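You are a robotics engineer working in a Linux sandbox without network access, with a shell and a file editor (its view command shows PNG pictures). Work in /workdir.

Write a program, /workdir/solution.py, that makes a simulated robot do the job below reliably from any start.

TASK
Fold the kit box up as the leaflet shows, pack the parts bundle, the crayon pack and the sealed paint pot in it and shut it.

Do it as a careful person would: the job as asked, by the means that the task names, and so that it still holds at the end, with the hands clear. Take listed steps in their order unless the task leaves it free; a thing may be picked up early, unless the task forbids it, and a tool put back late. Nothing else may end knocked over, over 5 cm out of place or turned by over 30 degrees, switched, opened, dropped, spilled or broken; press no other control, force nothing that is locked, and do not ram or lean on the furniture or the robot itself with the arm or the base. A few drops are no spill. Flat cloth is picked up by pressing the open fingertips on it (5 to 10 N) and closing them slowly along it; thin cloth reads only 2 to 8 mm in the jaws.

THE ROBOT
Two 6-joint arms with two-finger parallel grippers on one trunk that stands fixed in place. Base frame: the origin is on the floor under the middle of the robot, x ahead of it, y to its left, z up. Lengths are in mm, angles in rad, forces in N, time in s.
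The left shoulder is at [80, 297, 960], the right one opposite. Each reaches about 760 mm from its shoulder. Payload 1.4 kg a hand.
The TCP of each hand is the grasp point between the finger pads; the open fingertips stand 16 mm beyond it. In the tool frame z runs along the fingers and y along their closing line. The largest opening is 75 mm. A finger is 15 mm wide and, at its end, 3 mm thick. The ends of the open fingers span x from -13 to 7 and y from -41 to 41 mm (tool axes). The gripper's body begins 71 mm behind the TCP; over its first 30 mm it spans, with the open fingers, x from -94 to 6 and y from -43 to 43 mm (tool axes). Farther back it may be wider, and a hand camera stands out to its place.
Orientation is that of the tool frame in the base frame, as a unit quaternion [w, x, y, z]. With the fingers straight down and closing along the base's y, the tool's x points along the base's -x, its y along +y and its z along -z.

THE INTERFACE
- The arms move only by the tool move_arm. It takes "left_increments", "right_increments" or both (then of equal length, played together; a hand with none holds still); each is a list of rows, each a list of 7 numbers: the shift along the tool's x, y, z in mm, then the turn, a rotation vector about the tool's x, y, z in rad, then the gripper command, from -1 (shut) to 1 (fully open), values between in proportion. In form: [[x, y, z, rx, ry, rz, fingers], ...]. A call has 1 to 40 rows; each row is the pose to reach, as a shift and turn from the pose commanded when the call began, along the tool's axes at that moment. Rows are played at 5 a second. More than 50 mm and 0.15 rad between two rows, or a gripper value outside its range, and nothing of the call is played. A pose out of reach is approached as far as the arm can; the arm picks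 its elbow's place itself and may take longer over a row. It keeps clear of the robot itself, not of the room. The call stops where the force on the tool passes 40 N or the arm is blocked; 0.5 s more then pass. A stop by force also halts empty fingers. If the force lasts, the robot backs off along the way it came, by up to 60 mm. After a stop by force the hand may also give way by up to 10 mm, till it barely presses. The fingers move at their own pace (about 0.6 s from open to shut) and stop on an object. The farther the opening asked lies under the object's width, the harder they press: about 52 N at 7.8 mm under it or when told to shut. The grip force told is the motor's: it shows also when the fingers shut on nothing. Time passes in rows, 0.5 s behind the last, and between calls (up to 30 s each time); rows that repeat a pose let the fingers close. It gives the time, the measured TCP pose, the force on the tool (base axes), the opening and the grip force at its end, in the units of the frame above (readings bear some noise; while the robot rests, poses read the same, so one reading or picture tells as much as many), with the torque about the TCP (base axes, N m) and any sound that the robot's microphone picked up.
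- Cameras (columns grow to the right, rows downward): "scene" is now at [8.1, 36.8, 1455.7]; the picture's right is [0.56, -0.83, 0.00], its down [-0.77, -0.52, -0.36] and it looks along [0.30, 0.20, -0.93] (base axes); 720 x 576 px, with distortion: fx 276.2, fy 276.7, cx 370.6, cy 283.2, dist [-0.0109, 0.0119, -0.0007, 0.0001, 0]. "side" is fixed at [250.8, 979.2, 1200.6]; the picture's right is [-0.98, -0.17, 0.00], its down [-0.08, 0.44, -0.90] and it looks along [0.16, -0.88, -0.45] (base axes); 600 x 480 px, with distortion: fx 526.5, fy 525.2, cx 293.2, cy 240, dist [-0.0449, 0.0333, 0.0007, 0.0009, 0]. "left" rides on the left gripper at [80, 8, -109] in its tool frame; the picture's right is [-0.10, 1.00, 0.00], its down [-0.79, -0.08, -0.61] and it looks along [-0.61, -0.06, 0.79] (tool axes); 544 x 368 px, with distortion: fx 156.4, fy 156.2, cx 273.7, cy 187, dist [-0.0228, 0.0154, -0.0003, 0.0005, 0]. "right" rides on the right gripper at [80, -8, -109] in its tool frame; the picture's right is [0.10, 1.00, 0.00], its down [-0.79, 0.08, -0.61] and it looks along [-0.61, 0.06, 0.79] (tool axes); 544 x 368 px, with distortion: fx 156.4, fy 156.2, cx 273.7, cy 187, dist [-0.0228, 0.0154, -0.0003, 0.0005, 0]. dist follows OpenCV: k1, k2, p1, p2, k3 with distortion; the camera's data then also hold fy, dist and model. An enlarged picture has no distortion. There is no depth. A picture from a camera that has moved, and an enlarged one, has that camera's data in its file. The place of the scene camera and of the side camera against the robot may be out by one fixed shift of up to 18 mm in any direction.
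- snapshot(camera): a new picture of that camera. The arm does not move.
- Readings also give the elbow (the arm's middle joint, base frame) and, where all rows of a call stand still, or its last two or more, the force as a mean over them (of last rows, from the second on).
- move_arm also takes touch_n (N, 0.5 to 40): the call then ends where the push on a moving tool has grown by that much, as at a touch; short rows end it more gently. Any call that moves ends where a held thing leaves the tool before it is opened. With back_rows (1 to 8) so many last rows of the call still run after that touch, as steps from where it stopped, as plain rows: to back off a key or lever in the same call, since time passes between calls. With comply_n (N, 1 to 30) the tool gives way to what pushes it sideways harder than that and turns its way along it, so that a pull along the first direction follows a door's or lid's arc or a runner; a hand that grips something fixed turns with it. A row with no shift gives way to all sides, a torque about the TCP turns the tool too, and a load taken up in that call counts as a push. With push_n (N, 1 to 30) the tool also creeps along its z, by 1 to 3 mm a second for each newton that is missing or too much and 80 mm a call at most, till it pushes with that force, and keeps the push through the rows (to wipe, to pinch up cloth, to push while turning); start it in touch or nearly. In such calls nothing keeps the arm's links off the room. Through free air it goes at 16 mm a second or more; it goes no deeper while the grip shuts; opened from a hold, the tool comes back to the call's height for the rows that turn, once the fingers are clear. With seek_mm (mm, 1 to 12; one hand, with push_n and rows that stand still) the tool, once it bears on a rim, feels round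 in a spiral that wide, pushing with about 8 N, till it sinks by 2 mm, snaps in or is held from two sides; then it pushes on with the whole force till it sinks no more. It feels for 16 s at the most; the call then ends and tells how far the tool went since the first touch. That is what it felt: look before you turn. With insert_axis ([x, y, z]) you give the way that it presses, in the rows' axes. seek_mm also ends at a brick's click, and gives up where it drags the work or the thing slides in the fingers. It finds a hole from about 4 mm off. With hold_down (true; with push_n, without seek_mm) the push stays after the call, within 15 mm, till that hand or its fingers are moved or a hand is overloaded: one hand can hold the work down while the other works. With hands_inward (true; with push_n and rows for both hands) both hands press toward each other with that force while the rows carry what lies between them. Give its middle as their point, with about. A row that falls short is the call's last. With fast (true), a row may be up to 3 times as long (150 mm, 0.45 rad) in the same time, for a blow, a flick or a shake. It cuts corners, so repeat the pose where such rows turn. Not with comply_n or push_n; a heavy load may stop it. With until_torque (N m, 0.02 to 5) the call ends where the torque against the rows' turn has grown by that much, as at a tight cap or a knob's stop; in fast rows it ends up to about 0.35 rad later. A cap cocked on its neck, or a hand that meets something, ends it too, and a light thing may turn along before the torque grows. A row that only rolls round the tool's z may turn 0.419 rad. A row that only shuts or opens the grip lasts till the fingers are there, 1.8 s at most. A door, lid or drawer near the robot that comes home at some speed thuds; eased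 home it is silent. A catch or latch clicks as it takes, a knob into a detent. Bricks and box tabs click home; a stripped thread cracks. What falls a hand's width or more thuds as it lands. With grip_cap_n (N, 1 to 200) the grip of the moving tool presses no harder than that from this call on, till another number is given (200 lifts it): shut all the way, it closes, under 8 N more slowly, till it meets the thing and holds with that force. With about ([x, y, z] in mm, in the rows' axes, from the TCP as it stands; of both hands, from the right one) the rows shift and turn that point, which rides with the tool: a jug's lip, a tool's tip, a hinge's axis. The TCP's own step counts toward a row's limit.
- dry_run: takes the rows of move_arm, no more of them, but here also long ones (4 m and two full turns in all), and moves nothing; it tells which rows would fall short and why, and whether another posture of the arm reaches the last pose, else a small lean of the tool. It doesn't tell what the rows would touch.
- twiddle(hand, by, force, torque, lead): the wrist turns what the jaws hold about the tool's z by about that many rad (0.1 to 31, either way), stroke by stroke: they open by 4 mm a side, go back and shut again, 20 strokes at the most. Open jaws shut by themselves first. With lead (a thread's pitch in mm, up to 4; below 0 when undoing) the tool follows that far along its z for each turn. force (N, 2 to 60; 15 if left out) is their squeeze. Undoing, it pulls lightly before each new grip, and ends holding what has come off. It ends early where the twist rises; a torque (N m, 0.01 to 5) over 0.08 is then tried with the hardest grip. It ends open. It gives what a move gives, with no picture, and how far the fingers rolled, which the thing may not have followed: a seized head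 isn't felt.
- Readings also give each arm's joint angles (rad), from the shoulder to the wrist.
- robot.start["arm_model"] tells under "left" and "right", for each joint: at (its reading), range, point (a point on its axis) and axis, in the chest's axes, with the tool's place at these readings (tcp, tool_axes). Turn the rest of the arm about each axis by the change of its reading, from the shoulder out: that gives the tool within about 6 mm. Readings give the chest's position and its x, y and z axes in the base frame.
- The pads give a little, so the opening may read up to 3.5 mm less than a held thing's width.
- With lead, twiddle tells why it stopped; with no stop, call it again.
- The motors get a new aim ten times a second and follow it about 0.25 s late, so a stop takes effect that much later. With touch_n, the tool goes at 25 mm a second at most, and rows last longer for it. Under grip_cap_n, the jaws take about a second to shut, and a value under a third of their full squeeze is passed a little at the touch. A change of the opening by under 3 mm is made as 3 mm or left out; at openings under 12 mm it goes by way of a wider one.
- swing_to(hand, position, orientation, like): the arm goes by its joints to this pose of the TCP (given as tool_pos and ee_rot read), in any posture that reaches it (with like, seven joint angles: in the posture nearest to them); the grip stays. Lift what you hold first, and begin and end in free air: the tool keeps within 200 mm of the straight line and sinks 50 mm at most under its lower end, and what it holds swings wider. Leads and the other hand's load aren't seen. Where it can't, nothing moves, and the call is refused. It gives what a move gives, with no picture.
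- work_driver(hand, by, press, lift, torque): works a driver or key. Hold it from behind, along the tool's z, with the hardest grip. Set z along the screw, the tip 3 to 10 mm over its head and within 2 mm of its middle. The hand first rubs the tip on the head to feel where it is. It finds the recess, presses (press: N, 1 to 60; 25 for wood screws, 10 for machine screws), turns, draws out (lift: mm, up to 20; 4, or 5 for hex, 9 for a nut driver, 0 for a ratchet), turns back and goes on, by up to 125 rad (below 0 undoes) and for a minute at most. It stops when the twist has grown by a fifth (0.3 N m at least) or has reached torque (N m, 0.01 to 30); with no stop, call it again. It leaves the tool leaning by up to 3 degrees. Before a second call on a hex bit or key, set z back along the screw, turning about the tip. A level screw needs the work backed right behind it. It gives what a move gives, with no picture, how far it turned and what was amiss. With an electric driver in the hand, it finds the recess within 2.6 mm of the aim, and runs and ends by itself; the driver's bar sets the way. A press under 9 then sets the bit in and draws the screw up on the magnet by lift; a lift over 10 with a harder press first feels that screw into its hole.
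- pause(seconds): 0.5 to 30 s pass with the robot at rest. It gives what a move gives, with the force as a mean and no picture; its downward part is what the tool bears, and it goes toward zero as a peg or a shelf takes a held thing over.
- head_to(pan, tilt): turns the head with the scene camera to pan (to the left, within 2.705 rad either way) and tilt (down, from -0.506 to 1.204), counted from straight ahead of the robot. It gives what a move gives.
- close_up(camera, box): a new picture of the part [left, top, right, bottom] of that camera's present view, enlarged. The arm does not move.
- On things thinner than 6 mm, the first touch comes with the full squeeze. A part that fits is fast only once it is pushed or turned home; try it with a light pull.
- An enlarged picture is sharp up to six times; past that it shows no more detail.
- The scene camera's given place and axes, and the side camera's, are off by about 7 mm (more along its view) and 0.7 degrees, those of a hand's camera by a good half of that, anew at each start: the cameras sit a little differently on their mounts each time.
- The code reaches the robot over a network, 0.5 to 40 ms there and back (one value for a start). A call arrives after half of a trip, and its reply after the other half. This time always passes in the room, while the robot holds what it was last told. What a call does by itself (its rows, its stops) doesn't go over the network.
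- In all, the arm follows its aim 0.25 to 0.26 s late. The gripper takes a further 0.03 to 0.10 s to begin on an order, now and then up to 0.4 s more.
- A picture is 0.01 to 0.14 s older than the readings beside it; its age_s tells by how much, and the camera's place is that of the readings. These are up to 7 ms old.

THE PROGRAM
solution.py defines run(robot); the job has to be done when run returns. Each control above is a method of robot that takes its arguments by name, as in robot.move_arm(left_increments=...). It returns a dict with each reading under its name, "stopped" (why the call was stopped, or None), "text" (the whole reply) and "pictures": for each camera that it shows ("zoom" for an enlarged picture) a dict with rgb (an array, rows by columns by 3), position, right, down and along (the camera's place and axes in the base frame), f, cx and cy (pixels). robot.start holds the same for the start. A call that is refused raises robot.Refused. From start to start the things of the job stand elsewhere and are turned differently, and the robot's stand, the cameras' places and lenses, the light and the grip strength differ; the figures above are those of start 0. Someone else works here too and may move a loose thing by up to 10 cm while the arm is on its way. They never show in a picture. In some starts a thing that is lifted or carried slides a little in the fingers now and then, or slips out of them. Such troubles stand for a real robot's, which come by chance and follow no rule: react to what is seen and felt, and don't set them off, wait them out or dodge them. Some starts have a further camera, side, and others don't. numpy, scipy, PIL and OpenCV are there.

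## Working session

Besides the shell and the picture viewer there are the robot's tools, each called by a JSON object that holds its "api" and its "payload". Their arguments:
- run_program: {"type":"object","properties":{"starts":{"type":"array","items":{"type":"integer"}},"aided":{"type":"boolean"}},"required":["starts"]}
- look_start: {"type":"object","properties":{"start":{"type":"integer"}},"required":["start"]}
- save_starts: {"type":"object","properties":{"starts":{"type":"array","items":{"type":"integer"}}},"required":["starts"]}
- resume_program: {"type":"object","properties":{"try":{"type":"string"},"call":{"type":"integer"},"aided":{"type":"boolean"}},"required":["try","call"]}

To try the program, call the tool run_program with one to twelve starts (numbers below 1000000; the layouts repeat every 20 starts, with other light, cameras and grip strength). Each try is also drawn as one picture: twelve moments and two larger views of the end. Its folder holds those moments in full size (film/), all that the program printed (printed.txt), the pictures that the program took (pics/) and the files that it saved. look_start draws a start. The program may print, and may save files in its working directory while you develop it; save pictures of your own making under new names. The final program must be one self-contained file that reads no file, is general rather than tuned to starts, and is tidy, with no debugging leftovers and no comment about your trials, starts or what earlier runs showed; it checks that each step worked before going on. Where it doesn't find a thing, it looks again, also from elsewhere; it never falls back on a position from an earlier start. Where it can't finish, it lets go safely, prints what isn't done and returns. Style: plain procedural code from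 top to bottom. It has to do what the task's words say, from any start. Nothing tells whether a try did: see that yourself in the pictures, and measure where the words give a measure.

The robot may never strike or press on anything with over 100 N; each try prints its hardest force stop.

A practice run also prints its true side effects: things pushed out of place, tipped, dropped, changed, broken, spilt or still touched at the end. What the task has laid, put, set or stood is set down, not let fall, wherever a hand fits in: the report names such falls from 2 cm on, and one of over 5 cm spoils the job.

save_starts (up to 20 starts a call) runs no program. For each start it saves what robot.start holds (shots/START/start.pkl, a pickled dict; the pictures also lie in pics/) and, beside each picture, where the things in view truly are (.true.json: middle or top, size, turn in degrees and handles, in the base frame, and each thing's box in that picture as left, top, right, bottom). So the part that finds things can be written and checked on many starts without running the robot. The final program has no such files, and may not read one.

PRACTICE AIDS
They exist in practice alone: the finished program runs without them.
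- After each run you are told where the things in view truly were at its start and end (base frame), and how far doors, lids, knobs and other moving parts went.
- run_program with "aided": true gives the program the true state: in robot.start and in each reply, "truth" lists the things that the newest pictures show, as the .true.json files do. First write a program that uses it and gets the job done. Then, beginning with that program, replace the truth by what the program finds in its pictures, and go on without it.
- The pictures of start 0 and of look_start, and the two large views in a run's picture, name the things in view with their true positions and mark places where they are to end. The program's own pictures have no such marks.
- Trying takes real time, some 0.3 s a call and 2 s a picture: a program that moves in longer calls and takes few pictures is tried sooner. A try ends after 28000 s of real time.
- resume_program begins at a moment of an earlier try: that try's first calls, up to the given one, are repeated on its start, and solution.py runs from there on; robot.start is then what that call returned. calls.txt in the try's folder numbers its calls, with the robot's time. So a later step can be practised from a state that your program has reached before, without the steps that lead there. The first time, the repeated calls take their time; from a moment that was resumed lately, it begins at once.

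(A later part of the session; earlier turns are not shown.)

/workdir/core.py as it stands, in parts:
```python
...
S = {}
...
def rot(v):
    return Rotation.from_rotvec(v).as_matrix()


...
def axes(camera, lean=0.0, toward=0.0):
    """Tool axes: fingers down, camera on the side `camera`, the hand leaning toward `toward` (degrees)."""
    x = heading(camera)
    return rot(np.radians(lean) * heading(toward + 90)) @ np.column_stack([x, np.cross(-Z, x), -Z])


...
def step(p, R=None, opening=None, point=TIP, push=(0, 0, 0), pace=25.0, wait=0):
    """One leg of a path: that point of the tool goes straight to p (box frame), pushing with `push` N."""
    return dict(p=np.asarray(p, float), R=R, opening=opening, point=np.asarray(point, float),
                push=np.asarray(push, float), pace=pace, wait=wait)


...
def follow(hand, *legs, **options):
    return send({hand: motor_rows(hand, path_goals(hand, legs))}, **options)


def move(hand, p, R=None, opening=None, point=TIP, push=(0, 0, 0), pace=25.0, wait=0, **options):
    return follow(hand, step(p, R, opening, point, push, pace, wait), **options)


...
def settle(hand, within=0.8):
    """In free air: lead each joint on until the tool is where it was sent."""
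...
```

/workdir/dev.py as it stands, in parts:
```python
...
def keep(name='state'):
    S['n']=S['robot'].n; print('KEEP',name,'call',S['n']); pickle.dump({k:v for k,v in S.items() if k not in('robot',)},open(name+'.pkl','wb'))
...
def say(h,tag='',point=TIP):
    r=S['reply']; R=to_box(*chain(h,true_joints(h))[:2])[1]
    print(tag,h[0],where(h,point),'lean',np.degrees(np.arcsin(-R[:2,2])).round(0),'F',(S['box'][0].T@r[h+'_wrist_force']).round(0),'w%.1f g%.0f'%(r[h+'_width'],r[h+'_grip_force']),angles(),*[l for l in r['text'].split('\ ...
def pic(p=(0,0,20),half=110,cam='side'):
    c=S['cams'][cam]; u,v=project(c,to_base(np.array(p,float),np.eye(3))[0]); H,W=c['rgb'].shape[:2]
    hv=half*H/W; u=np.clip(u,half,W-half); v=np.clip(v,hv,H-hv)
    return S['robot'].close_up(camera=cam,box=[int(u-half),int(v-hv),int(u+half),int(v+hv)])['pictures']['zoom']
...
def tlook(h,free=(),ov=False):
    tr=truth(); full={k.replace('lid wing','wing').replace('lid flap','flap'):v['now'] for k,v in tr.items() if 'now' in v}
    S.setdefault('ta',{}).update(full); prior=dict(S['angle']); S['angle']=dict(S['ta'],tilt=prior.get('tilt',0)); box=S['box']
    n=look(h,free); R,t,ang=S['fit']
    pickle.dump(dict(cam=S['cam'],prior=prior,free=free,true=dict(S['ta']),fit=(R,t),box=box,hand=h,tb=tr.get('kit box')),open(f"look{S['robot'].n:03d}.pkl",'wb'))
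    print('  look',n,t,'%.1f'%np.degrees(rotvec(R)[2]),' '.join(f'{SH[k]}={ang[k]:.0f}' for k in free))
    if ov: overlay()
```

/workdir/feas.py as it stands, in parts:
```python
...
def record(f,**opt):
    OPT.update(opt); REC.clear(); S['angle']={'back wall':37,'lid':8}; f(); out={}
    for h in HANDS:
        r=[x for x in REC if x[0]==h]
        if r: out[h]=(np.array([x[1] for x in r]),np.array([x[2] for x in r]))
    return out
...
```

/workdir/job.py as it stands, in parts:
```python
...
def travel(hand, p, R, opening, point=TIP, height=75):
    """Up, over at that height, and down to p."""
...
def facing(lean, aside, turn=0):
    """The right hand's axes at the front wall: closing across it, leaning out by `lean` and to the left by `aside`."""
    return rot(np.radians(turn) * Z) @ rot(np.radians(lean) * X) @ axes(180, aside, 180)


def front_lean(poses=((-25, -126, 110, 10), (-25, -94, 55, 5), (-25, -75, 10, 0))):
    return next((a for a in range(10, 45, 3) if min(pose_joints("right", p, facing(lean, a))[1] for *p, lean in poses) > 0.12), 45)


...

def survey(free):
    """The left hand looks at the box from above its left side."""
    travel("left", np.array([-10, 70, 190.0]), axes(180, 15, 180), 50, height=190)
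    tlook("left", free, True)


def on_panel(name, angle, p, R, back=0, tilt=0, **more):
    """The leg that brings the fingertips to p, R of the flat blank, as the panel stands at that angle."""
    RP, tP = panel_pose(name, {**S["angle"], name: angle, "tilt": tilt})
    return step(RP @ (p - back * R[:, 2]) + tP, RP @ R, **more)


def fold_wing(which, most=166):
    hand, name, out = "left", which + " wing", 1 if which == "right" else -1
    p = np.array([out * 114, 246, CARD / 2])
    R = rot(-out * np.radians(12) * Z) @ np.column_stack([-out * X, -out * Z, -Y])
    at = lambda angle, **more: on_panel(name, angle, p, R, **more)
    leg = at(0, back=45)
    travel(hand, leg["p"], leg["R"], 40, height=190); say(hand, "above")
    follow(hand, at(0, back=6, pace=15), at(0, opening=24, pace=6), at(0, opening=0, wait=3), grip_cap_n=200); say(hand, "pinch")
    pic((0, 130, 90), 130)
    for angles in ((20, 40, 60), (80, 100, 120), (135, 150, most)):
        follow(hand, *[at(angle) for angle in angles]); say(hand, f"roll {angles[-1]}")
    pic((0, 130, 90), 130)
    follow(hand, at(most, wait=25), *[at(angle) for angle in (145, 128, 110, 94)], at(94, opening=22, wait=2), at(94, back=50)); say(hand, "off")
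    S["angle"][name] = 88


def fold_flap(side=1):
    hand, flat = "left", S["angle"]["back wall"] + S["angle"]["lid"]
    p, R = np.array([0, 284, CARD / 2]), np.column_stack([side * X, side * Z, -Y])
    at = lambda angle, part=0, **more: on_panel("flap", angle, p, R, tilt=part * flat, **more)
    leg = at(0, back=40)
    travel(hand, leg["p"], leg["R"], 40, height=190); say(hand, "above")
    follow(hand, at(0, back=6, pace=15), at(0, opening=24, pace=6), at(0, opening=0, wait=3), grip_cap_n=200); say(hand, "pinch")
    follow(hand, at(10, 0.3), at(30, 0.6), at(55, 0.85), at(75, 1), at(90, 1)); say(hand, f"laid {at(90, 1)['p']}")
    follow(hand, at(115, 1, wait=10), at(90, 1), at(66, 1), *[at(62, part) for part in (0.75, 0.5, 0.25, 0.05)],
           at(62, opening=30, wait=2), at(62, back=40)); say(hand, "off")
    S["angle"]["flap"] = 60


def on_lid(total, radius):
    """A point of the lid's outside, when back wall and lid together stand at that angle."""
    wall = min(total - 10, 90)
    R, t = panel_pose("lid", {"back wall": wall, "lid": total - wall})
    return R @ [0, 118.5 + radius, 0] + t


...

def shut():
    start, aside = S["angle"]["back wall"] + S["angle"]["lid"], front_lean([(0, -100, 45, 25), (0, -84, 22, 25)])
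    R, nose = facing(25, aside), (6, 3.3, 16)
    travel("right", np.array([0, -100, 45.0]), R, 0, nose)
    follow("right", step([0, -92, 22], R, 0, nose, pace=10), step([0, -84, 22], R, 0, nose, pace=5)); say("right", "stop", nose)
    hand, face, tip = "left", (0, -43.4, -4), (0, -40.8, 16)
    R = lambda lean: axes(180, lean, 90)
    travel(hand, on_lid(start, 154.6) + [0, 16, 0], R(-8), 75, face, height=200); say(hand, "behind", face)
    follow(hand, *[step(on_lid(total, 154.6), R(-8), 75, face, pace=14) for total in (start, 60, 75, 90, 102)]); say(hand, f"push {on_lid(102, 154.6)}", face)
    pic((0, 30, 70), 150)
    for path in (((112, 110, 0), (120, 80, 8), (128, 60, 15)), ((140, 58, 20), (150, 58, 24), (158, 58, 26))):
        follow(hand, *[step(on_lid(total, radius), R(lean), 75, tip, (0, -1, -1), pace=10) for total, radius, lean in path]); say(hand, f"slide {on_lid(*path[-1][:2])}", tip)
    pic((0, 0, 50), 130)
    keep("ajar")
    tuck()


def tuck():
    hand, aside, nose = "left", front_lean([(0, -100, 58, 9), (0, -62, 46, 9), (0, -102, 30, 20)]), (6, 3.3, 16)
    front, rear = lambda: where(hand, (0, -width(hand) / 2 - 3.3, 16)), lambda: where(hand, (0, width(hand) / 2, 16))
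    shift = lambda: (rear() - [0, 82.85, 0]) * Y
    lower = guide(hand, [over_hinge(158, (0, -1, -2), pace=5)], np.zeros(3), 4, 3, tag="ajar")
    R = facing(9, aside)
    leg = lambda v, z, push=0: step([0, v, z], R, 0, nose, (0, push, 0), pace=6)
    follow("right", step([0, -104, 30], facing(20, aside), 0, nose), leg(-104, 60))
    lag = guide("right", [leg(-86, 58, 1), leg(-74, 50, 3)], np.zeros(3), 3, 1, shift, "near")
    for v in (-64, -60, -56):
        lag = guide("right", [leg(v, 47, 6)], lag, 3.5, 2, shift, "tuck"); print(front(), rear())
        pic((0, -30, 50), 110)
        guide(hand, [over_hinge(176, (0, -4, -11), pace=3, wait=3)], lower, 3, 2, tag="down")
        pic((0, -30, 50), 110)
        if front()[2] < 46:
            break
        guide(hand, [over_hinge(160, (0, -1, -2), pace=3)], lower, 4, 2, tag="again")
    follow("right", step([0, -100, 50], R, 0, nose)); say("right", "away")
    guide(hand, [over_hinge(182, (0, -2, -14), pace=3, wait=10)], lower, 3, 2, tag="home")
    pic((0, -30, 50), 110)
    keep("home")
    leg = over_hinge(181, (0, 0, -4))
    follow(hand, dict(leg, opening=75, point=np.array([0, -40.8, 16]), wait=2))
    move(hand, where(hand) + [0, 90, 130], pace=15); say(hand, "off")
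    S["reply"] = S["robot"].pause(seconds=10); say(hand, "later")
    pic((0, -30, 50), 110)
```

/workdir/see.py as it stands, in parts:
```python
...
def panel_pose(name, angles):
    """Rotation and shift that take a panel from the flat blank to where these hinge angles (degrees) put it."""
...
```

```bash
cd /workdir && cat pack.py && cat mock.py && cat feas.py && cat f2.py && cat solution.py && cat show.sh
```

```text
from job import *

GOODS = {"parts bundle": ((84, 50, 16), (-30, 32)), "crayon pack": ((74, 40, 17), (-34, -33)),
         "sealed paint pot": ((38, 38, 24), (48, 0))}
PAD = np.array([0.0, 0, 10])


def colours(rgb):
    """Which pixels have each of the colours on the table."""
    r, g, b = np.log(cv2.GaussianBlur(rgb.astype(np.float32), (0, 0), 0.8) + 8).transpose(2, 0, 1)
    white = (r - g > -0.06) & (r - b > -0.08) & (r - b < 0.3) & (g > 4.15)
    return {"table": (r - b < -0.12) & (g - b < 0), "white": white, "orange": r - g > 0.42,
            "yellow": (g - b > 0.7) & (r - g < 0.42), "card": (r - g > 0.05) & (r - g < 0.42) & (r - b >= 0.3) & (g - b < 0.7)}


def top_view(cam, centre, half, height, scale=1):
    """The picture as seen from straight above on the plane at that height: rows along u, columns along v."""
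    u, v = np.meshgrid(*[c + np.arange(-half, half, scale) for c in centre[:2]], indexing="ij")
    at = project(cam, np.stack([u, v, np.full(u.shape, height)], axis=-1)).astype(np.float32)
    return cv2.remap(cam["rgb"], at[..., 0], at[..., 1], cv2.INTER_LINEAR)


def inside(p):
    return abs(p[0]) < 90 and abs(p[1]) < 78


def locate(cam, name, near, within, close=False):
    """The place and heading of one of the goods in a picture, or None. From close by its height is measured, too."""
    length, wide, high = GOODS[name][0]
    half, level = within + 70, near[2] + high
    seen, corner = colours(top_view(cam, near, half, level)), near[:2] - half
    turns = np.radians(np.arange(5, 360, 10))
    around = np.column_stack([np.cos(turns), np.sin(turns)])
    block = lambda l, w, r: np.sign(around) * [l / 2 - r, w / 2 - r] + r * around
    key, parts = {"parts bundle": ("white", [(block(length, wide, 6), seen["card"] | seen["white"]), (block(33, wide, 0), seen["white"])]),
                  "crayon pack": ("yellow", [(block(length, wide, 0), seen["yellow"])]),
                  "sealed paint pot": ("orange", [(block(length, wide, 19), seen["orange"] | seen["white"])])}[name]

    parts = [(outline, cv2.morphologyEx(colour.astype(np.uint8), cv2.MORPH_CLOSE, np.ones((5, 5))) > 0) for outline, colour in parts]

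    def masks(x):
        for outline, colour in parts:
            flat = outline @ rot(np.radians(x[2]) * Z)[:2, :2].T + x[:2] - cam["position"][:2]
            below = cam["position"][2] - near[2] - close * np.clip(x[3], -14, 14)
            points = np.concatenate([flat * (cam["position"][2] - level) / (below - z) for z in (0, high)]) + cam["position"][:2] - corner
            hull = cv2.convexHull((points[:, ::-1] * 16).astype(np.int32))
            yield cv2.fillConvexPoly(np.zeros(colour.shape, np.uint8), hull, 255, cv2.LINE_AA, 4) / np.float32(255), colour

    cost = lambda x: sum(mask.sum() - 2 * mask[colour].sum() for mask, colour in masks(x))
    count, _, stats, middles = cv2.connectedComponentsWithStats(seen[key].astype(np.uint8))
    best, found = 0.6, None
    for k in range(1, count):
        if 200 < stats[k, 4] < 9000 and np.abs(middles[k] - half).max() < within + 20:
            x = min((np.array([*(middles[k, ::-1] + corner), yaw, 0]) for yaw in range(0, 180, 15)), key=cost)
            for size in (6, 3):
                x = minimize(cost, x, method="Nelder-Mead",
                             options=dict(initial_simplex=np.vstack([x, x + size * np.eye(4)]), xatol=0.3, fatol=5)).x
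            match = min(mask[colour].sum() / (mask.sum() + (cv2.dilate(mask, np.ones((15, 15))) - mask)[colour].sum())
                        for mask, colour in list(masks(x))[-1 if inside(x) else 0:])
            if match > best:
                best, found = match, (np.array([x[0], x[1], near[2] + close * np.clip(x[3], -14, 14)]), x[2])
    S["match"] = best
    return found


def find(name):
    t = truth()
    if name not in t or "kit box" not in t:
        S["reply"] = dict(S["reply"], truth=S["robot"].snapshot(camera="scene")["truth"]); t = truth()
    b, g = t["kit box"], t[name]
    p = rot(-np.radians(b["yaw"]) * Z) @ (np.array(g["centre"]) - [*b["centre"][:2], 740])
    return p - [0, 0, GOODS[name][0][2] / 2], g["yaw"] - b["yaw"]


def tilted(camera, tilt, aside=0):
    return axes(camera, tilt, camera) @ rot(np.radians(aside) * X)


def room(hand, p, R, heights, point=TIP):
    return min(pose_joints(hand, p + z * Z, R, point)[1] for z in heights)


def plan_grasp(name, p, yaw):
    slot = np.array([*GOODS[name][1], CARD])
    cameras = range(90, 280, 15) if "pot" in name else (yaw, yaw + 180)
    for aside in (0, -5, 5, -10, 10):
        for tilt in range(0, 40, 5):
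            for camera in cameras:
                if min(room("right", p, tilted(camera, tilt, aside), (5, 55), PAD), room("right", slot, tilted(180, tilt, aside), (5, 60), PAD)) > 0.04:
                    return camera, tilt, aside


def rake(name, p, yaw, by=75):
    hand, size = "right", GOODS[name][0]
    back = toward_shoulder(hand, p)[0]
    way = min((yaw + 90, yaw - 90), key=lambda a: -heading(a) @ heading(back))
    start = p - (size[1] / 2 + 12) * heading(way) + 4 * Z
    for lean, tilt, side in sorted(((l, t, s) for l in range(0, 65, 5) for t in range(-20, 45, 5) for s in (1, -1)), key=lambda a: a[0] + 0.6 * abs(a[1])):
        R = rot(np.radians(lean) * heading(way + 90)) @ tilted(way + 90 * side, tilt)
        ahead = start - 14 * np.tan(np.radians(lean)) * heading(way)
        if room(hand, ahead, R, (0, 30)) > 0.03:
            break
    print("rake", way, lean, tilt, side)
    travel(hand, ahead + 30 * Z, R, 0, height=60)
    move(hand, ahead + 3 * Z, R, pace=10); settle(hand); say(hand, "behind")
    move(hand, ahead + 3 * Z + (by + 12) * heading(way), R, pace=10); say(hand, "raked")
    move(hand, ahead + 40 * Z + by * heading(way), R)


def pack(name):
    hand, (size, slot) = "right", GOODS[name]
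    for _ in range(3):
        p, yaw = find(name)
        plan = plan_grasp(name, p, yaw)
        print(name, p, yaw, plan)
        if plan:
            break
        rake(name, p, yaw)
    camera, tilt, aside = plan
    R, wide, low = tilted(camera, tilt, aside), size[1] + 20, 9 + 3 * np.sin(np.radians(tilt)) + 25 * np.sin(np.radians(abs(aside)))
    travel(hand, p + 45 * Z, R, wide, PAD, height=70)
    move(hand, p + low * Z, R, wide, PAD, pace=10); settle(hand); say(hand, "at", PAD)
    move(hand, p + low * Z, R, 0, PAD, wait=4, grip_cap_n=200); say(hand, "grip", PAD)
    down = np.array([*slot, CARD + low])
    move(hand, p * [1, 1, 0] + (low + 52) * Z, R, 0, PAD, pace=20)
    R = tilted(180, tilt, aside)
    move(hand, down + 50 * Z, R, 0, PAD, pace=25); say(hand, "over", PAD)
    move(hand, down + 6 * Z, R, 0, PAD, pace=12); settle(hand)
    move(hand, down - 3 * Z, R, 0, PAD, pace=4, wait=1); say(hand, "set", PAD)
    follow(hand, step(down - 2 * Z, R, size[1] + 9, PAD, wait=3), step(down + 55 * Z, R, None, PAD, pace=15)); say(hand, "off", PAD)
    print("   now", find(name))
"offline stand-in: perfect tracking, records goals"
import core, see, dev, job, pack
from pack import *
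LOG=[]
def fake_reply():
    r=dict(S.get('reply') or {},text='',stopped=None)
    for h in HANDS:
        r[h+'_joint angles']=np.insert(S['goal'][h]-S['offset'][h],2,0); r[h+'_width']=max(S['opening'][h],2.3); r[h+'_wrist_force']=np.zeros(3); r[h+'_grip_force']=0
    S['reply']=r
def fsend(aims,**o):
    for h,rows in aims.items():
        if rows: S['aim'][h],S['opening'][h]=rows[-1]
    fake_reply()
_mr=core.motor_rows
def fmr(h,goals):
    for q,l,o in goals: LOG.append((S.get('tag'),h,q,S['goal']['left' if h=='right' else 'right']))
    return _mr(h,goals)
def install():
    for m in (core,see,dev,job,pack):
        m.send=fsend; m.motor_rows=fmr
        for n in ('anchor','settle','say','pic','keep','tlook','look'): setattr(m,n,lambda *a,**k:None)
def load(f):
    install(); restore(type("R",(),dict(start=None,Refused=None,pause=lambda s,**k:S["reply"]))(),f); fake_reply()
"tool poses of each stage in the box frame, and their margins for many box poses"
import core, see, dev, job, pack
from t7 import *
from pack import *
REC=[]; CUR={}
def rfollow(hand,*legs,**o):
    for l in legs:
        R=CUR[hand][1] if l['R'] is None else l['R']; p=l['p']-R@l['point']; CUR[hand]=(p,R); REC.append((hand,p,R))
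        if l['opening'] is not None: S['reply'][hand+'_width']=max(l['opening'],2.3)
def rtravel(hand,p,R,opening,point=TIP,height=75): rfollow(hand,step(p,R,opening,point))
OPT={}
for m in (core,see,dev,job,pack):
    m.follow=rfollow; m.travel=rtravel; m.where=lambda h,point=TIP:CUR[h][0]+CUR[h][1]@np.array(point)
    m.together=lambda legs,**o:[rfollow(h,*l) for h,l in legs.items()]
    m.best_side=lambda *a:OPT['side']; m.front_lean=lambda *a:OPT['aside']
    for n in ('anchor','settle','say','pic','keep','tlook','look','lift','park','shift_box','print'): setattr(m,n,lambda *a,**k:None)
S.update(reply={'left_width':0,'right_width':0},robot=type('R',(),dict(pause=lambda s,**k:S['reply']))()); setup(18)
def record(f,**opt):
    OPT.update(opt); REC.clear(); S['angle']={'back wall':37,'lid':8}; f(); out={}
    for h in HANDS:
        r=[x for x in REC if x[0]==h]
        if r: out[h]=(np.array([x[1] for x in r]),np.array([x[2] for x in r]))
    return out
def margins(hand,P,Rs,poses):
    "poses (n,3) x,y,yaw -> room (n), plate clearance (n), body points (n,m,2)"
    a=np.radians(poses[:,2]); RB=Rotation.from_rotvec(a[:,None]*Z).as_matrix(); tB=np.column_stack([poses[:,:2],0*a+740])
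    p=np.einsum('nij,mj->nmi',RB,P)+tB[:,None]; R=np.einsum('nij,mjk->nmik',RB,Rs); x,z=R[...,0],R[...,2]; s=SIGN[hand]
    w=p-TCP_X*x-TCP_Z*z-BASE[hand]; sw=np.arctan2(w[...,1],w[...,0]); out=np.stack([np.cos(sw),np.sin(sw),0*sw],-1); dot=lambda a,b:(a*b).sum(-1)
    pitch=np.arctan2(dot(z,out),z[...,2])%(2*np.pi); yaw=np.arcsin(np.clip(z[...,1]*out[...,0]-z[...,0]*out[...,1],-1,1))
    x0=np.cos(pitch)[...,None]*out-np.sin(pitch)[...,None]*Z; roll=np.arctan2(dot(x,np.cross(z,x0)),dot(x,x0))
    A,B=dot(w,out)-20-WRIST*np.sin(pitch),w[...,2]-WRIST*np.cos(pitch); span=np.hypot(A,B)
    el=np.arccos(np.clip((span**2-UPPER**2-FORE**2)/(2*UPPER*FORE),-1,.98)); sh=np.arctan2(A,B)-np.arctan2(FORE*np.sin(el),UPPER+FORE*np.cos(el))
    q=np.stack([s*sw,sh,el+BEND,pitch-sh-el-BEND,np.pi/2-s*yaw,s*roll],-1)
    room=np.minimum(np.minimum(q-LOW,HIGH-q).min(-1),(UPPER+FORE-8-span)/100)
    body=[(p+R@np.array(b),r) for b,r in (((-44,0,-85),52),((-44,0,-130),52),((-44,0,-166),50),((80,8,-109),20))]
    body.append((w+BASE[hand]-WRIST*(np.sin(pitch)[...,None]*out+np.cos(pitch)[...,None]*Z),45))
    d=np.min([np.hypot(np.maximum(b[...,0]-150,0),np.maximum(abs(b[...,2]-905)-15,0))-r for b,r in body],0)
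    return room,d,body
def both_(fs): return lambda:[f() for f in fs]
STAGES={'LS':[record(lambda:job.fold_up('left','left side',143),side=s) for s in (1,-1)],
 'RS':[record(lambda:job.fold_up('left','right side',143),side=s) for s in (1,-1)],
 'Fear':[record(lambda:[job.fold_ear('left',w,'front') for w in HANDS])],
 'front':[record(lambda:(job.hold_side(),job.raise_front(),job.roll_over()),aside=a) for a in (10,20,30,40)],
 'Bear':[record(lambda:[job.fold_ear('left',w,'back') for w in HANDS])],
 'back':[record(lambda:job.raise_back(g,(0,0))) for g in ((-20,-10),(0,-10),(20,0),(-20,-20),(20,-15))],
 'RW':[record(lambda:job.fold_wing('right'))],'LW':[record(lambda:job.fold_wing('left'))],
 'flap':[record(lambda:job.fold_flap(s)) for s in (1,-1)],
 'shut':[record(job.shut,aside=a) for a in (10,20,30,40)]}
def score(name,poses):
    best=np.full(len(poses),-9.)
    for o in STAGES[name]:
        m=[margins(h,*v,poses) for h,v in o.items()]
        best=np.maximum(best,np.min([np.minimum(r.min(1),d.min(1)/100) for r,d,_ in m],0))
    return best
if __name__=='__main__':
    P=np.array([setup(k) for k in range(20)]); sc={n:score(n,P) for n in STAGES}
    print('k   x   y yaw '+' '.join(f'{n:>5}' for n in sc))
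    for k in range(20): print(f'{k:2d} %3.0f %3.0f %2.0f '%tuple(P[k])+' '.join(f'{100*sc[n][k]:5.0f}' for n in sc))
    xs,ys=np.arange(600,240,-8.),np.arange(330,-150,-8.); rows=[]
    for yaw in (20,35,50,65):
        G=np.array([(x,y,yaw) for x in xs for y in ys]); row=[]
        for n in STAGES:
            s=score(n,G).reshape(len(xs),-1); im=np.zeros(s.shape+(3,),np.uint8)+60; im[s>0]=(0,140,200); im[s>.08]=(0,200,0); im[s>.25]=(200,255,200)
            im=cv2.resize(im,None,fx=3,fy=3,interpolation=0)
            for x in (300,400,500): im[int((600-x)*3/8)]=0
            for y in (0,100,200): im[:,int((330-y)*3/8)]=0
            cv2.putText(im,f'{n} {yaw}',(2,12),0,.45,(255,255,255)); im[:,-2:]=255; im[-2:]=255; row.append(im)
        rows.append(np.hstack(row))
    cv2.imwrite('pics/m.png',np.vstack(rows))
from feas import *
def wing(which,T,most=166):
    def f():
        S['angle']={'back wall':min(T-8,45),'lid':T-min(T-8,45)}; job.fold_wing(which,most)
    return [record(f)]
o=wing('left',45)[0]['left']; r,d,b=margins('left',*o,np.array([[458,30,32.]]))
print(r.round(2),d.round(0)); print([ (x[0][0].round(),x[1]) for x,_ in [((bb[0],rr),0) for bb,rr in b]])
names=[]
for T in (55,65,75,85,95):
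    for w in HANDS: STAGES[f'{w[0]}W{T}']=wing(w,T); names.append(f'{w[0]}W{T}')
def show(names,yaws=(25,35,45)):
    xs,ys=np.arange(600,240,-8.),np.arange(330,-150,-8.); rows=[]
    for yaw in yaws:
        G=np.array([(x,y,yaw) for x in xs for y in ys]); row=[]
        for n in names:
            s=score(n,G).reshape(len(xs),-1); im=np.zeros(s.shape+(3,),np.uint8)+60; im[s>0]=(0,140,200); im[s>.08]=(0,200,0); im[s>.25]=(200,255,200)
            im=cv2.resize(im,None,fx=3,fy=3,interpolation=0)
            for x in (300,400,500): im[int((600-x)*3/8)]=0
            for y in (0,100,200): im[:,int((330-y)*3/8)]=0
            cv2.putText(im,f'{n} {yaw}',(2,12),0,.45,(255,255,255)); im[:,-2:]=255; im[-2:]=255; row.append(im)
        rows.append(np.hstack(row))
    cv2.imwrite('pics/m.png',np.vstack(rows))
if __name__=='__main__': show(names)
import sys; sys.path.insert(0,'/workdir')
from pack import *
def run(robot):
    restore(robot,'083/ajar')
    tuck()
#!/bin/bash
# show.sh pattern : lines of the newest run
d=$(ls -d runs/* | tail -1); grep -E "$1" $d/printed.txt | cut -c1-170
```

View /workdir/start0/pics/000_scene.png

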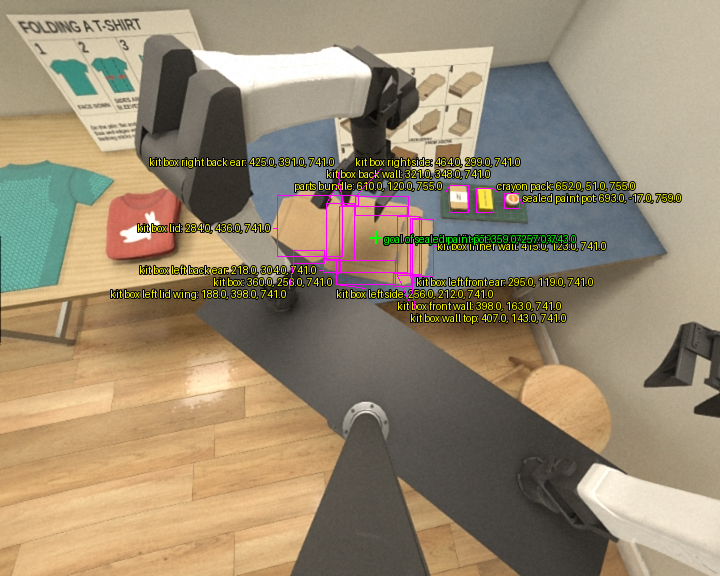

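```bash
cd /workdir && cat t10.py t11.py t7.py reach.py; nproc; ls runs | tail -5
```

```text
from t7 import *
ims=[]
for k in range(20):
    x,y,a=setup(k); st=pickle.load(open(f'shots/{k}/start.pkl','rb')); cam=st['pictures']['scene']
    gx,gy=np.meshgrid(np.arange(1000,0,-3.),np.arange(700,-450,-3.),indexing='ij')
    at=project(cam,np.stack([gx,gy,740+0*gx],-1)).astype(np.float32)
    im=cv2.remap(cam['rgb'],at[...,0],at[...,1],cv2.INTER_LINEAR)[...,::-1].copy()
    px=lambda p:(int((700-p[1])/3),int((1000-p[0])/3))
    for yy in (300,-300): cv2.circle(im,px((60,yy)),4,(0,0,255),-1)
    cv2.line(im,px((150,450)),px((150,-450)),(0,255,255),1); cv2.putText(im,f"{k} {x:.0f},{y:.0f},{a:.0f}",(3,14),0,.5,(0,255,255),1,cv2.LINE_AA)
    ims.append(im)
cv2.imwrite('pics/m.png',np.vstack([np.hstack(ims[i:i+5]) for i in range(0,20,5)]))
from t7 import *
for k in range(20):
    setup(k); S['box']=(np.eye(3),np.array([0,0,740.])); d=things(k); s=''
    for n in ('parts bundle','crayon pack','sealed paint pot'):
        t=d[n]; p=np.array([*t['centre'][:2],9.]); s+=' |'
        for h in ('right','left'):
            b,r=toward_shoulder(h,p); s+=f" {h[0]}{r:.0f}"+(f"/{abs((t['yaw']-b+90)%180-90):2.0f}" if 'pot' not in n else '')
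    print(f'{k:2d}',s)
from reach import *
import json,itertools
def things(k):
    d={}
    for c in ('scene','side','left','right'):
        try: d.update({t['name']:t for t in json.load(open(f'shots/{k}/pics/000_{c}.true.json'))['things']})
        except FileNotFoundError: pass
    return d
def grasp(hand,p,yaws):
    best=None
    for yaw in yaws:
        for tilt in range(-30,46,5):
            for bad in range(-40,41,2):
                R=axes(yaw)@rot(-np.radians(tilt)*Y)@rot(np.radians(bad)*X)
                if best and abs(bad)+abs(tilt)/100>=best[0]: continue
                if min(pose_joints(hand,p,R)[1],pose_joints(hand,p-25*R[:,2],R)[1])>0.03: best=(abs(bad)+abs(tilt)/100,yaw,tilt,bad)
    return best
if __name__=='__main__':
  for k in range(20):
    setup(k); S['box']=(np.eye(3),np.array([0,0,740.])); d=things(k); s=''
    for n in ('parts bundle','crayon pack','sealed paint pot'):
        if n not in d: s+=' | ?'; continue
        t=d[n]; p=np.array([*t['centre'][:2],9.]); yaws=[t['yaw'],t['yaw']+180] if 'pot' not in n else range(0,360,30)
        s+=f" | {p[0]:.0f},{p[1]:.0f} y{t['yaw']:.0f}"
        for h in ('right','left'):
            b=grasp(h,p,yaws); s+=f" {h[0]}{toward_shoulder(h,p)[1]:.0f}:"+(f"{b[2]}/{b[3]}" if b else '-')
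    print(k,s)
  R=axes(0)@rot(-np.radians(30)*Y); print(R[:,2])
from job import *
TP=np.load('truepose.npy')
def setup(k):
    x,y,a=TP[k][:3]
    if abs(a)<3.2: a=np.degrees(a)
    S.update(offset={h:np.zeros(6) for h in HANDS},nudge={h:np.zeros(3) for h in HANDS},box=(rot(Z*np.radians(a)),np.array([x,y,740.])))
    return x,y,a
2
082_start18
083_start18
084_start18
085_start18
086_start18
```

```bash
cd /workdir && python3 t10.py && python3 t11.py
```

```text
 0  | r692/ 6 l579/49 | r688/ 0 l642/54 | r693 l708
 1  | r587/43 l698/82 | r537/37 l619/81 | r493 l540
 2  | r686/79 l777/31 | r608/78 l739/26 | r530 l708
 3  | r527/ 0 l533/69 | r533/ 9 l609/72 | r551 l685
 4  | r597/60 l630/ 2 | r668/64 l638/ 9 | r741 l656
 5  | r450/76 l528/28 | r528/78 l571/36 | r606 l621
 6  | r512/67 l588/ 1 | r586/70 l595/ 9 | r661 l612
 7  | r622/72 l714/19 | r547/69 l693/12 | r474 l681
 8  | r581/ 7 l781/56 | r577/ 1 l715/53 | r585 l654
 9  | r631/34 l629/23 | r590/27 l665/30 | r559 l707
10  | r729/78 l627/26 | r651/76 l596/19 | r573 l574
11  | r659/70 l676/57 | r586/67 l611/53 | r513 l548
12  | r539/76 l604/13 | r617/78 l627/20 | r695 l659
13  | r636/18 l703/71 | r617/11 l627/69 | r607 l554
14  | r539/77 l574/38 | r618/79 l626/44 | r696 l683
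15  | r636/22 l635/78 | r669/28 l713/79 | r710 l792
16  | r624/29 l737/81 | r589/22 l658/79 | r564 l580
17  | r643/47 l785/84 | r587/42 l706/84 | r537 l626
18  | r652/61 l687/ 7 | r584/57 l682/ 1 | r520 l687
19  | r634/29 l795/77 | r599/22 l717/76 | r573 l640
```

View /workdir/pics/m.png

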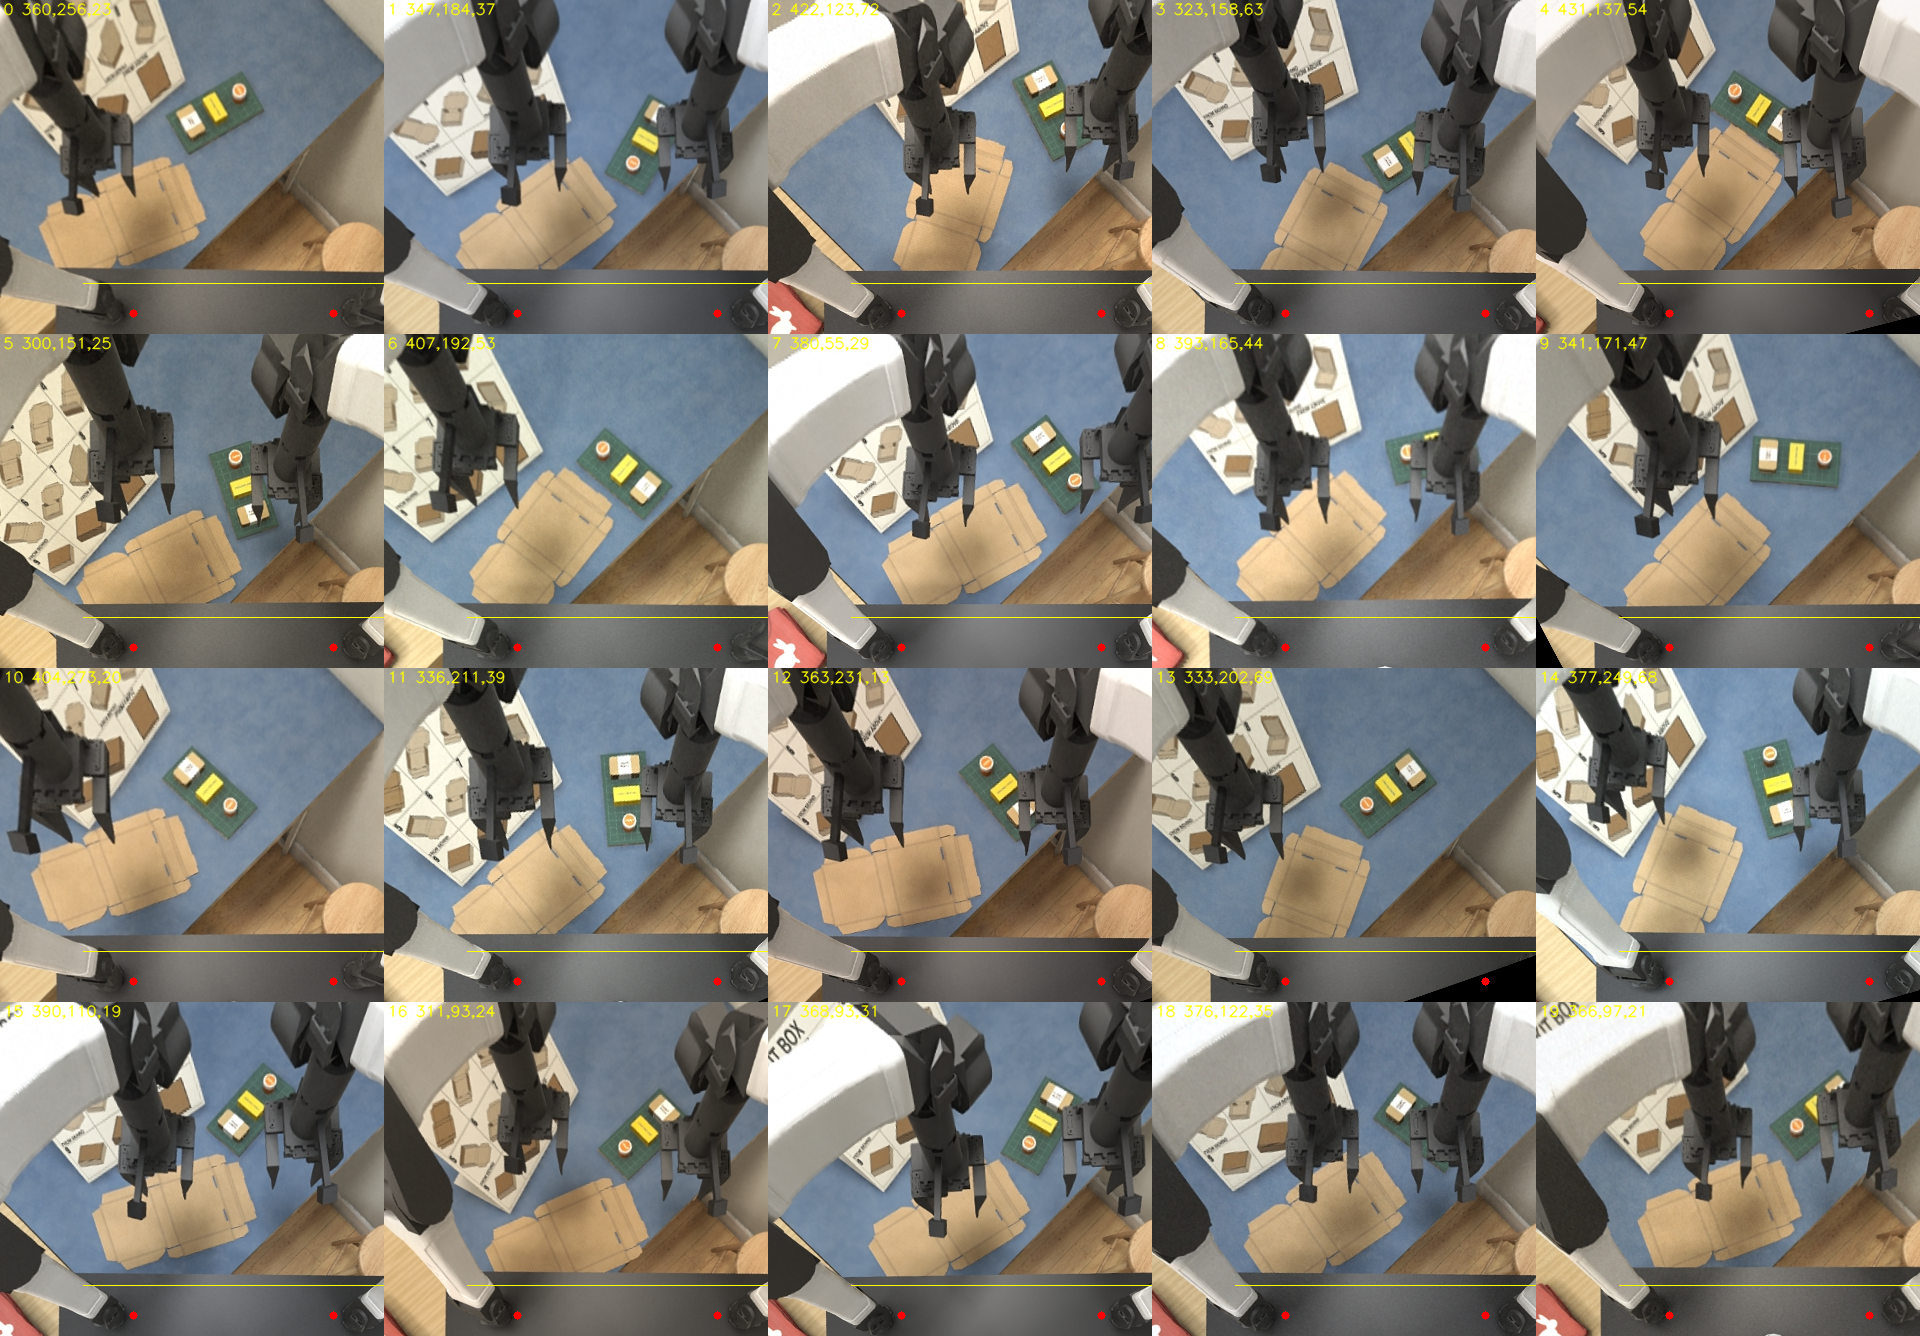

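```bash
cd /workdir && cp job.py job_v1.py && python3 - <<'E'
s=open('job.py').read()
a=s.index('def survey('); b=s.index('def on_lid(')
new='''def survey(free):
    """The left hand looks at the box from above its left side."""
    travel("left", np.array([-30, 50, 225.0]), axes(180, 10, 180), 50, height=225)
    tlook("left", free, True)


def hold_front():
    """The right hand holds the box by its front wall."""
    R, grip = facing(0, front_lean([(-10, -78, 24, 0), (-10, -78, 62, 0)])), np.array([-10, -78, 24.0])
    travel("right", grip + 38 * Z, R, 36, (6, 0, 16), height=62)
    move("right", grip + 4 * Z, R, 36, (6, 0, 16), pace=12)
    move("right", grip, R, 24, (6, 0, 16), pace=4)
    settle("right")
    move("right", grip, R, 0, (6, 0, 16), wait=3, grip_cap_n=200); say("right", "holds", (6, 0, 16))


def on_panel(name, angle, p, R, back=0, lower=0, **more):
    """The leg that brings the fingertips to p, R of the flat blank, with the panel at that angle and the back wall lowered."""
    RP, tP = panel_pose(name, {**S["angle"], name: angle, "back wall": S["angle"]["back wall"] - lower})
    return step(RP @ (p - back * R[:, 2]) + tP, RP @ R, **more)


def fold_wing(which, most=166):
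    hand, name, out = "left", which + " wing", 1 if which == "right" else -1
    p = np.array([out * 114, 246, CARD / 2])
    R = rot(-out * np.radians(12) * Z) @ np.column_stack([-out * X, -out * Z, -Y])
    at = lambda angle, **more: on_panel(name, angle, p, R, **more)
    leg = at(0, back=45)
    travel(hand, leg["p"], leg["R"], 50, height=225); say(hand, "above")
    follow(hand, at(0, back=6, pace=15), at(0, opening=24, pace=6), at(0, opening=0, wait=3), grip_cap_n=200); say(hand, "pinch")
    pic((0, 100, 110), 130)
    for angles in ((20, 40, 60), (80, 100, 120), (135, 150, most)):
        follow(hand, *[at(angle) for angle in angles]); say(hand, f"roll {angles[-1]}")
    pic((0, 100, 110), 130)
    follow(hand, at(most, wait=25), *[at(angle) for angle in (145, 128, 110, 94)], at(94, opening=22, wait=2), at(94, back=50)); say(hand, "off")
    S["angle"][name] = 88


def fold_flap(side=1):
    hand, spare = "left", S["angle"]["back wall"] + S["angle"]["lid"] - 36
    p, R = np.array([0, 286, CARD / 2]), np.column_stack([side * X, side * Z, -Y])
    at = lambda angle, part=0, **more: on_panel("flap", angle, p, R, lower=part * spare, **more)
    leg = at(0, back=40)
    travel(hand, leg["p"], leg["R"], 50, height=225); say(hand, "above")
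    follow(hand, at(0, back=6, pace=15), at(0, opening=24, pace=6), at(0, opening=0, wait=3), grip_cap_n=200); say(hand, "pinch")
    follow(hand, at(30, 0.3), at(60, 0.6), at(90, 0.9)); say(hand, f"laid {at(90, 0.9)['p']}")
    follow(hand, at(115, 1, wait=10)); say(hand, "most")
    pic((0, 100, 110), 130)
    follow(hand, at(90, 0.9), at(66, 0.6), at(62, 0.2), at(62, 0.2, opening=30, wait=2), at(62, 0.2, back=40)); say(hand, "off")
    S["angle"]["flap"] = 60


'''
s=s[:a]+new+s[b:]
a=s.index('def shut('); b=s.index('def tuck(')
new='''def back_stop():
    """The right hand's shut fingers stand before the front wall, so that the box can't slide forward."""
    R, nose = facing(25, front_lean([(0, -100, 45, 25), (0, -84, 22, 25)])), (6, 3.3, 16)
    travel("right", np.array([0, -100, 45.0]), R, 0, nose)
    follow("right", step([0, -92, 22], R, 0, nose, pace=10), step([0, -84, 22], R, 0, nose, pace=5)); say("right", "stop", nose)


def push_lid(top, path):
    """The left hand pushes the lid over: by its top edge till it is past upright, then by a fingertip on its face."""
    start, face, tip = S["angle"]["back wall"] + S["angle"]["lid"], (0, -43.4, -4), (0, -40.8, 16)
    R = lambda lean: axes(180, lean, 90)
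    travel("left", on_lid(start, top) + [0, 28, 0], R(-8), 75, face, height=top + 50); say("left", "behind", face)
    legs = [step(on_lid(total, top), R(-8), 75, face, pace=14) for total in np.linspace(start, 102, 5)]
    legs += [step(on_lid(total, radius), R(lean), 75, tip, (0, -1, -1), pace=10) for total, radius, lean in path]
    follow("left", *legs); say("left", f"pushed {legs[-1]['p']}", tip)
    return legs


def crease_lid():
    back_stop()
    legs = push_lid(183, ((112, 140, 0), (124, 105, 8), (136, 90, 16), (147, 90, 22)))
    pic((0, 0, 70), 130)
    follow("left", dict(legs[-1], wait=20), *[dict(leg, pace=22) for leg in legs[-2:0:-1]]); say("left", "back")
    S["angle"].update({"back wall": 48, "lid": 26})


def shut():
    back_stop()
    push_lid(154.6, ((112, 110, 0), (120, 80, 8), (128, 60, 15), (140, 58, 20), (150, 58, 24), (158, 58, 26)))
    pic((0, 0, 50), 130)
    keep("ajar")
    tuck()


'''
s=s[:a]+new+s[b:]
open('job.py','w').write(s)
s=open('feas.py').read()
a=s.index(" 'RW':"); b=s.index("def score")
s=s[:a]+''' 'crease':[record(job.crease_lid,aside=a) for a in (10,20,30,40)],
 'hold':[record(job.hold_front,aside=a) for a in (10,20,30,40)],
 'RW':[record(lambda:job.fold_wing('right'),T=1)],'LW':[record(lambda:job.fold_wing('left'),T=1)],
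 'flap':[record(lambda:job.fold_flap(s),T=1) for s in (1,-1)],
 'shut':[record(job.shut,aside=a,T=1) for a in (10,20,30,40)]}
'''+s[b:]
s=s.replace("S['angle']={'back wall':37,'lid':8};","S['angle']={'back wall':46,'lid':26} if opt.get('T') else {'back wall':37,'lid':8};")
s=s.replace("for yaw in (20,35,50,65):","for yaw in (25,35,45):")
open('feas.py','w').write(s)
E
python3 feas.py | sed -n '1p;20p'
```

```text
k   x   y yaw    LS    RS  Fear front  Bear  back crease  hold    RW    LW  flap  shut
18 376 122 35    49    36    12    55    54    23    16   119     2     2   -20    28
```

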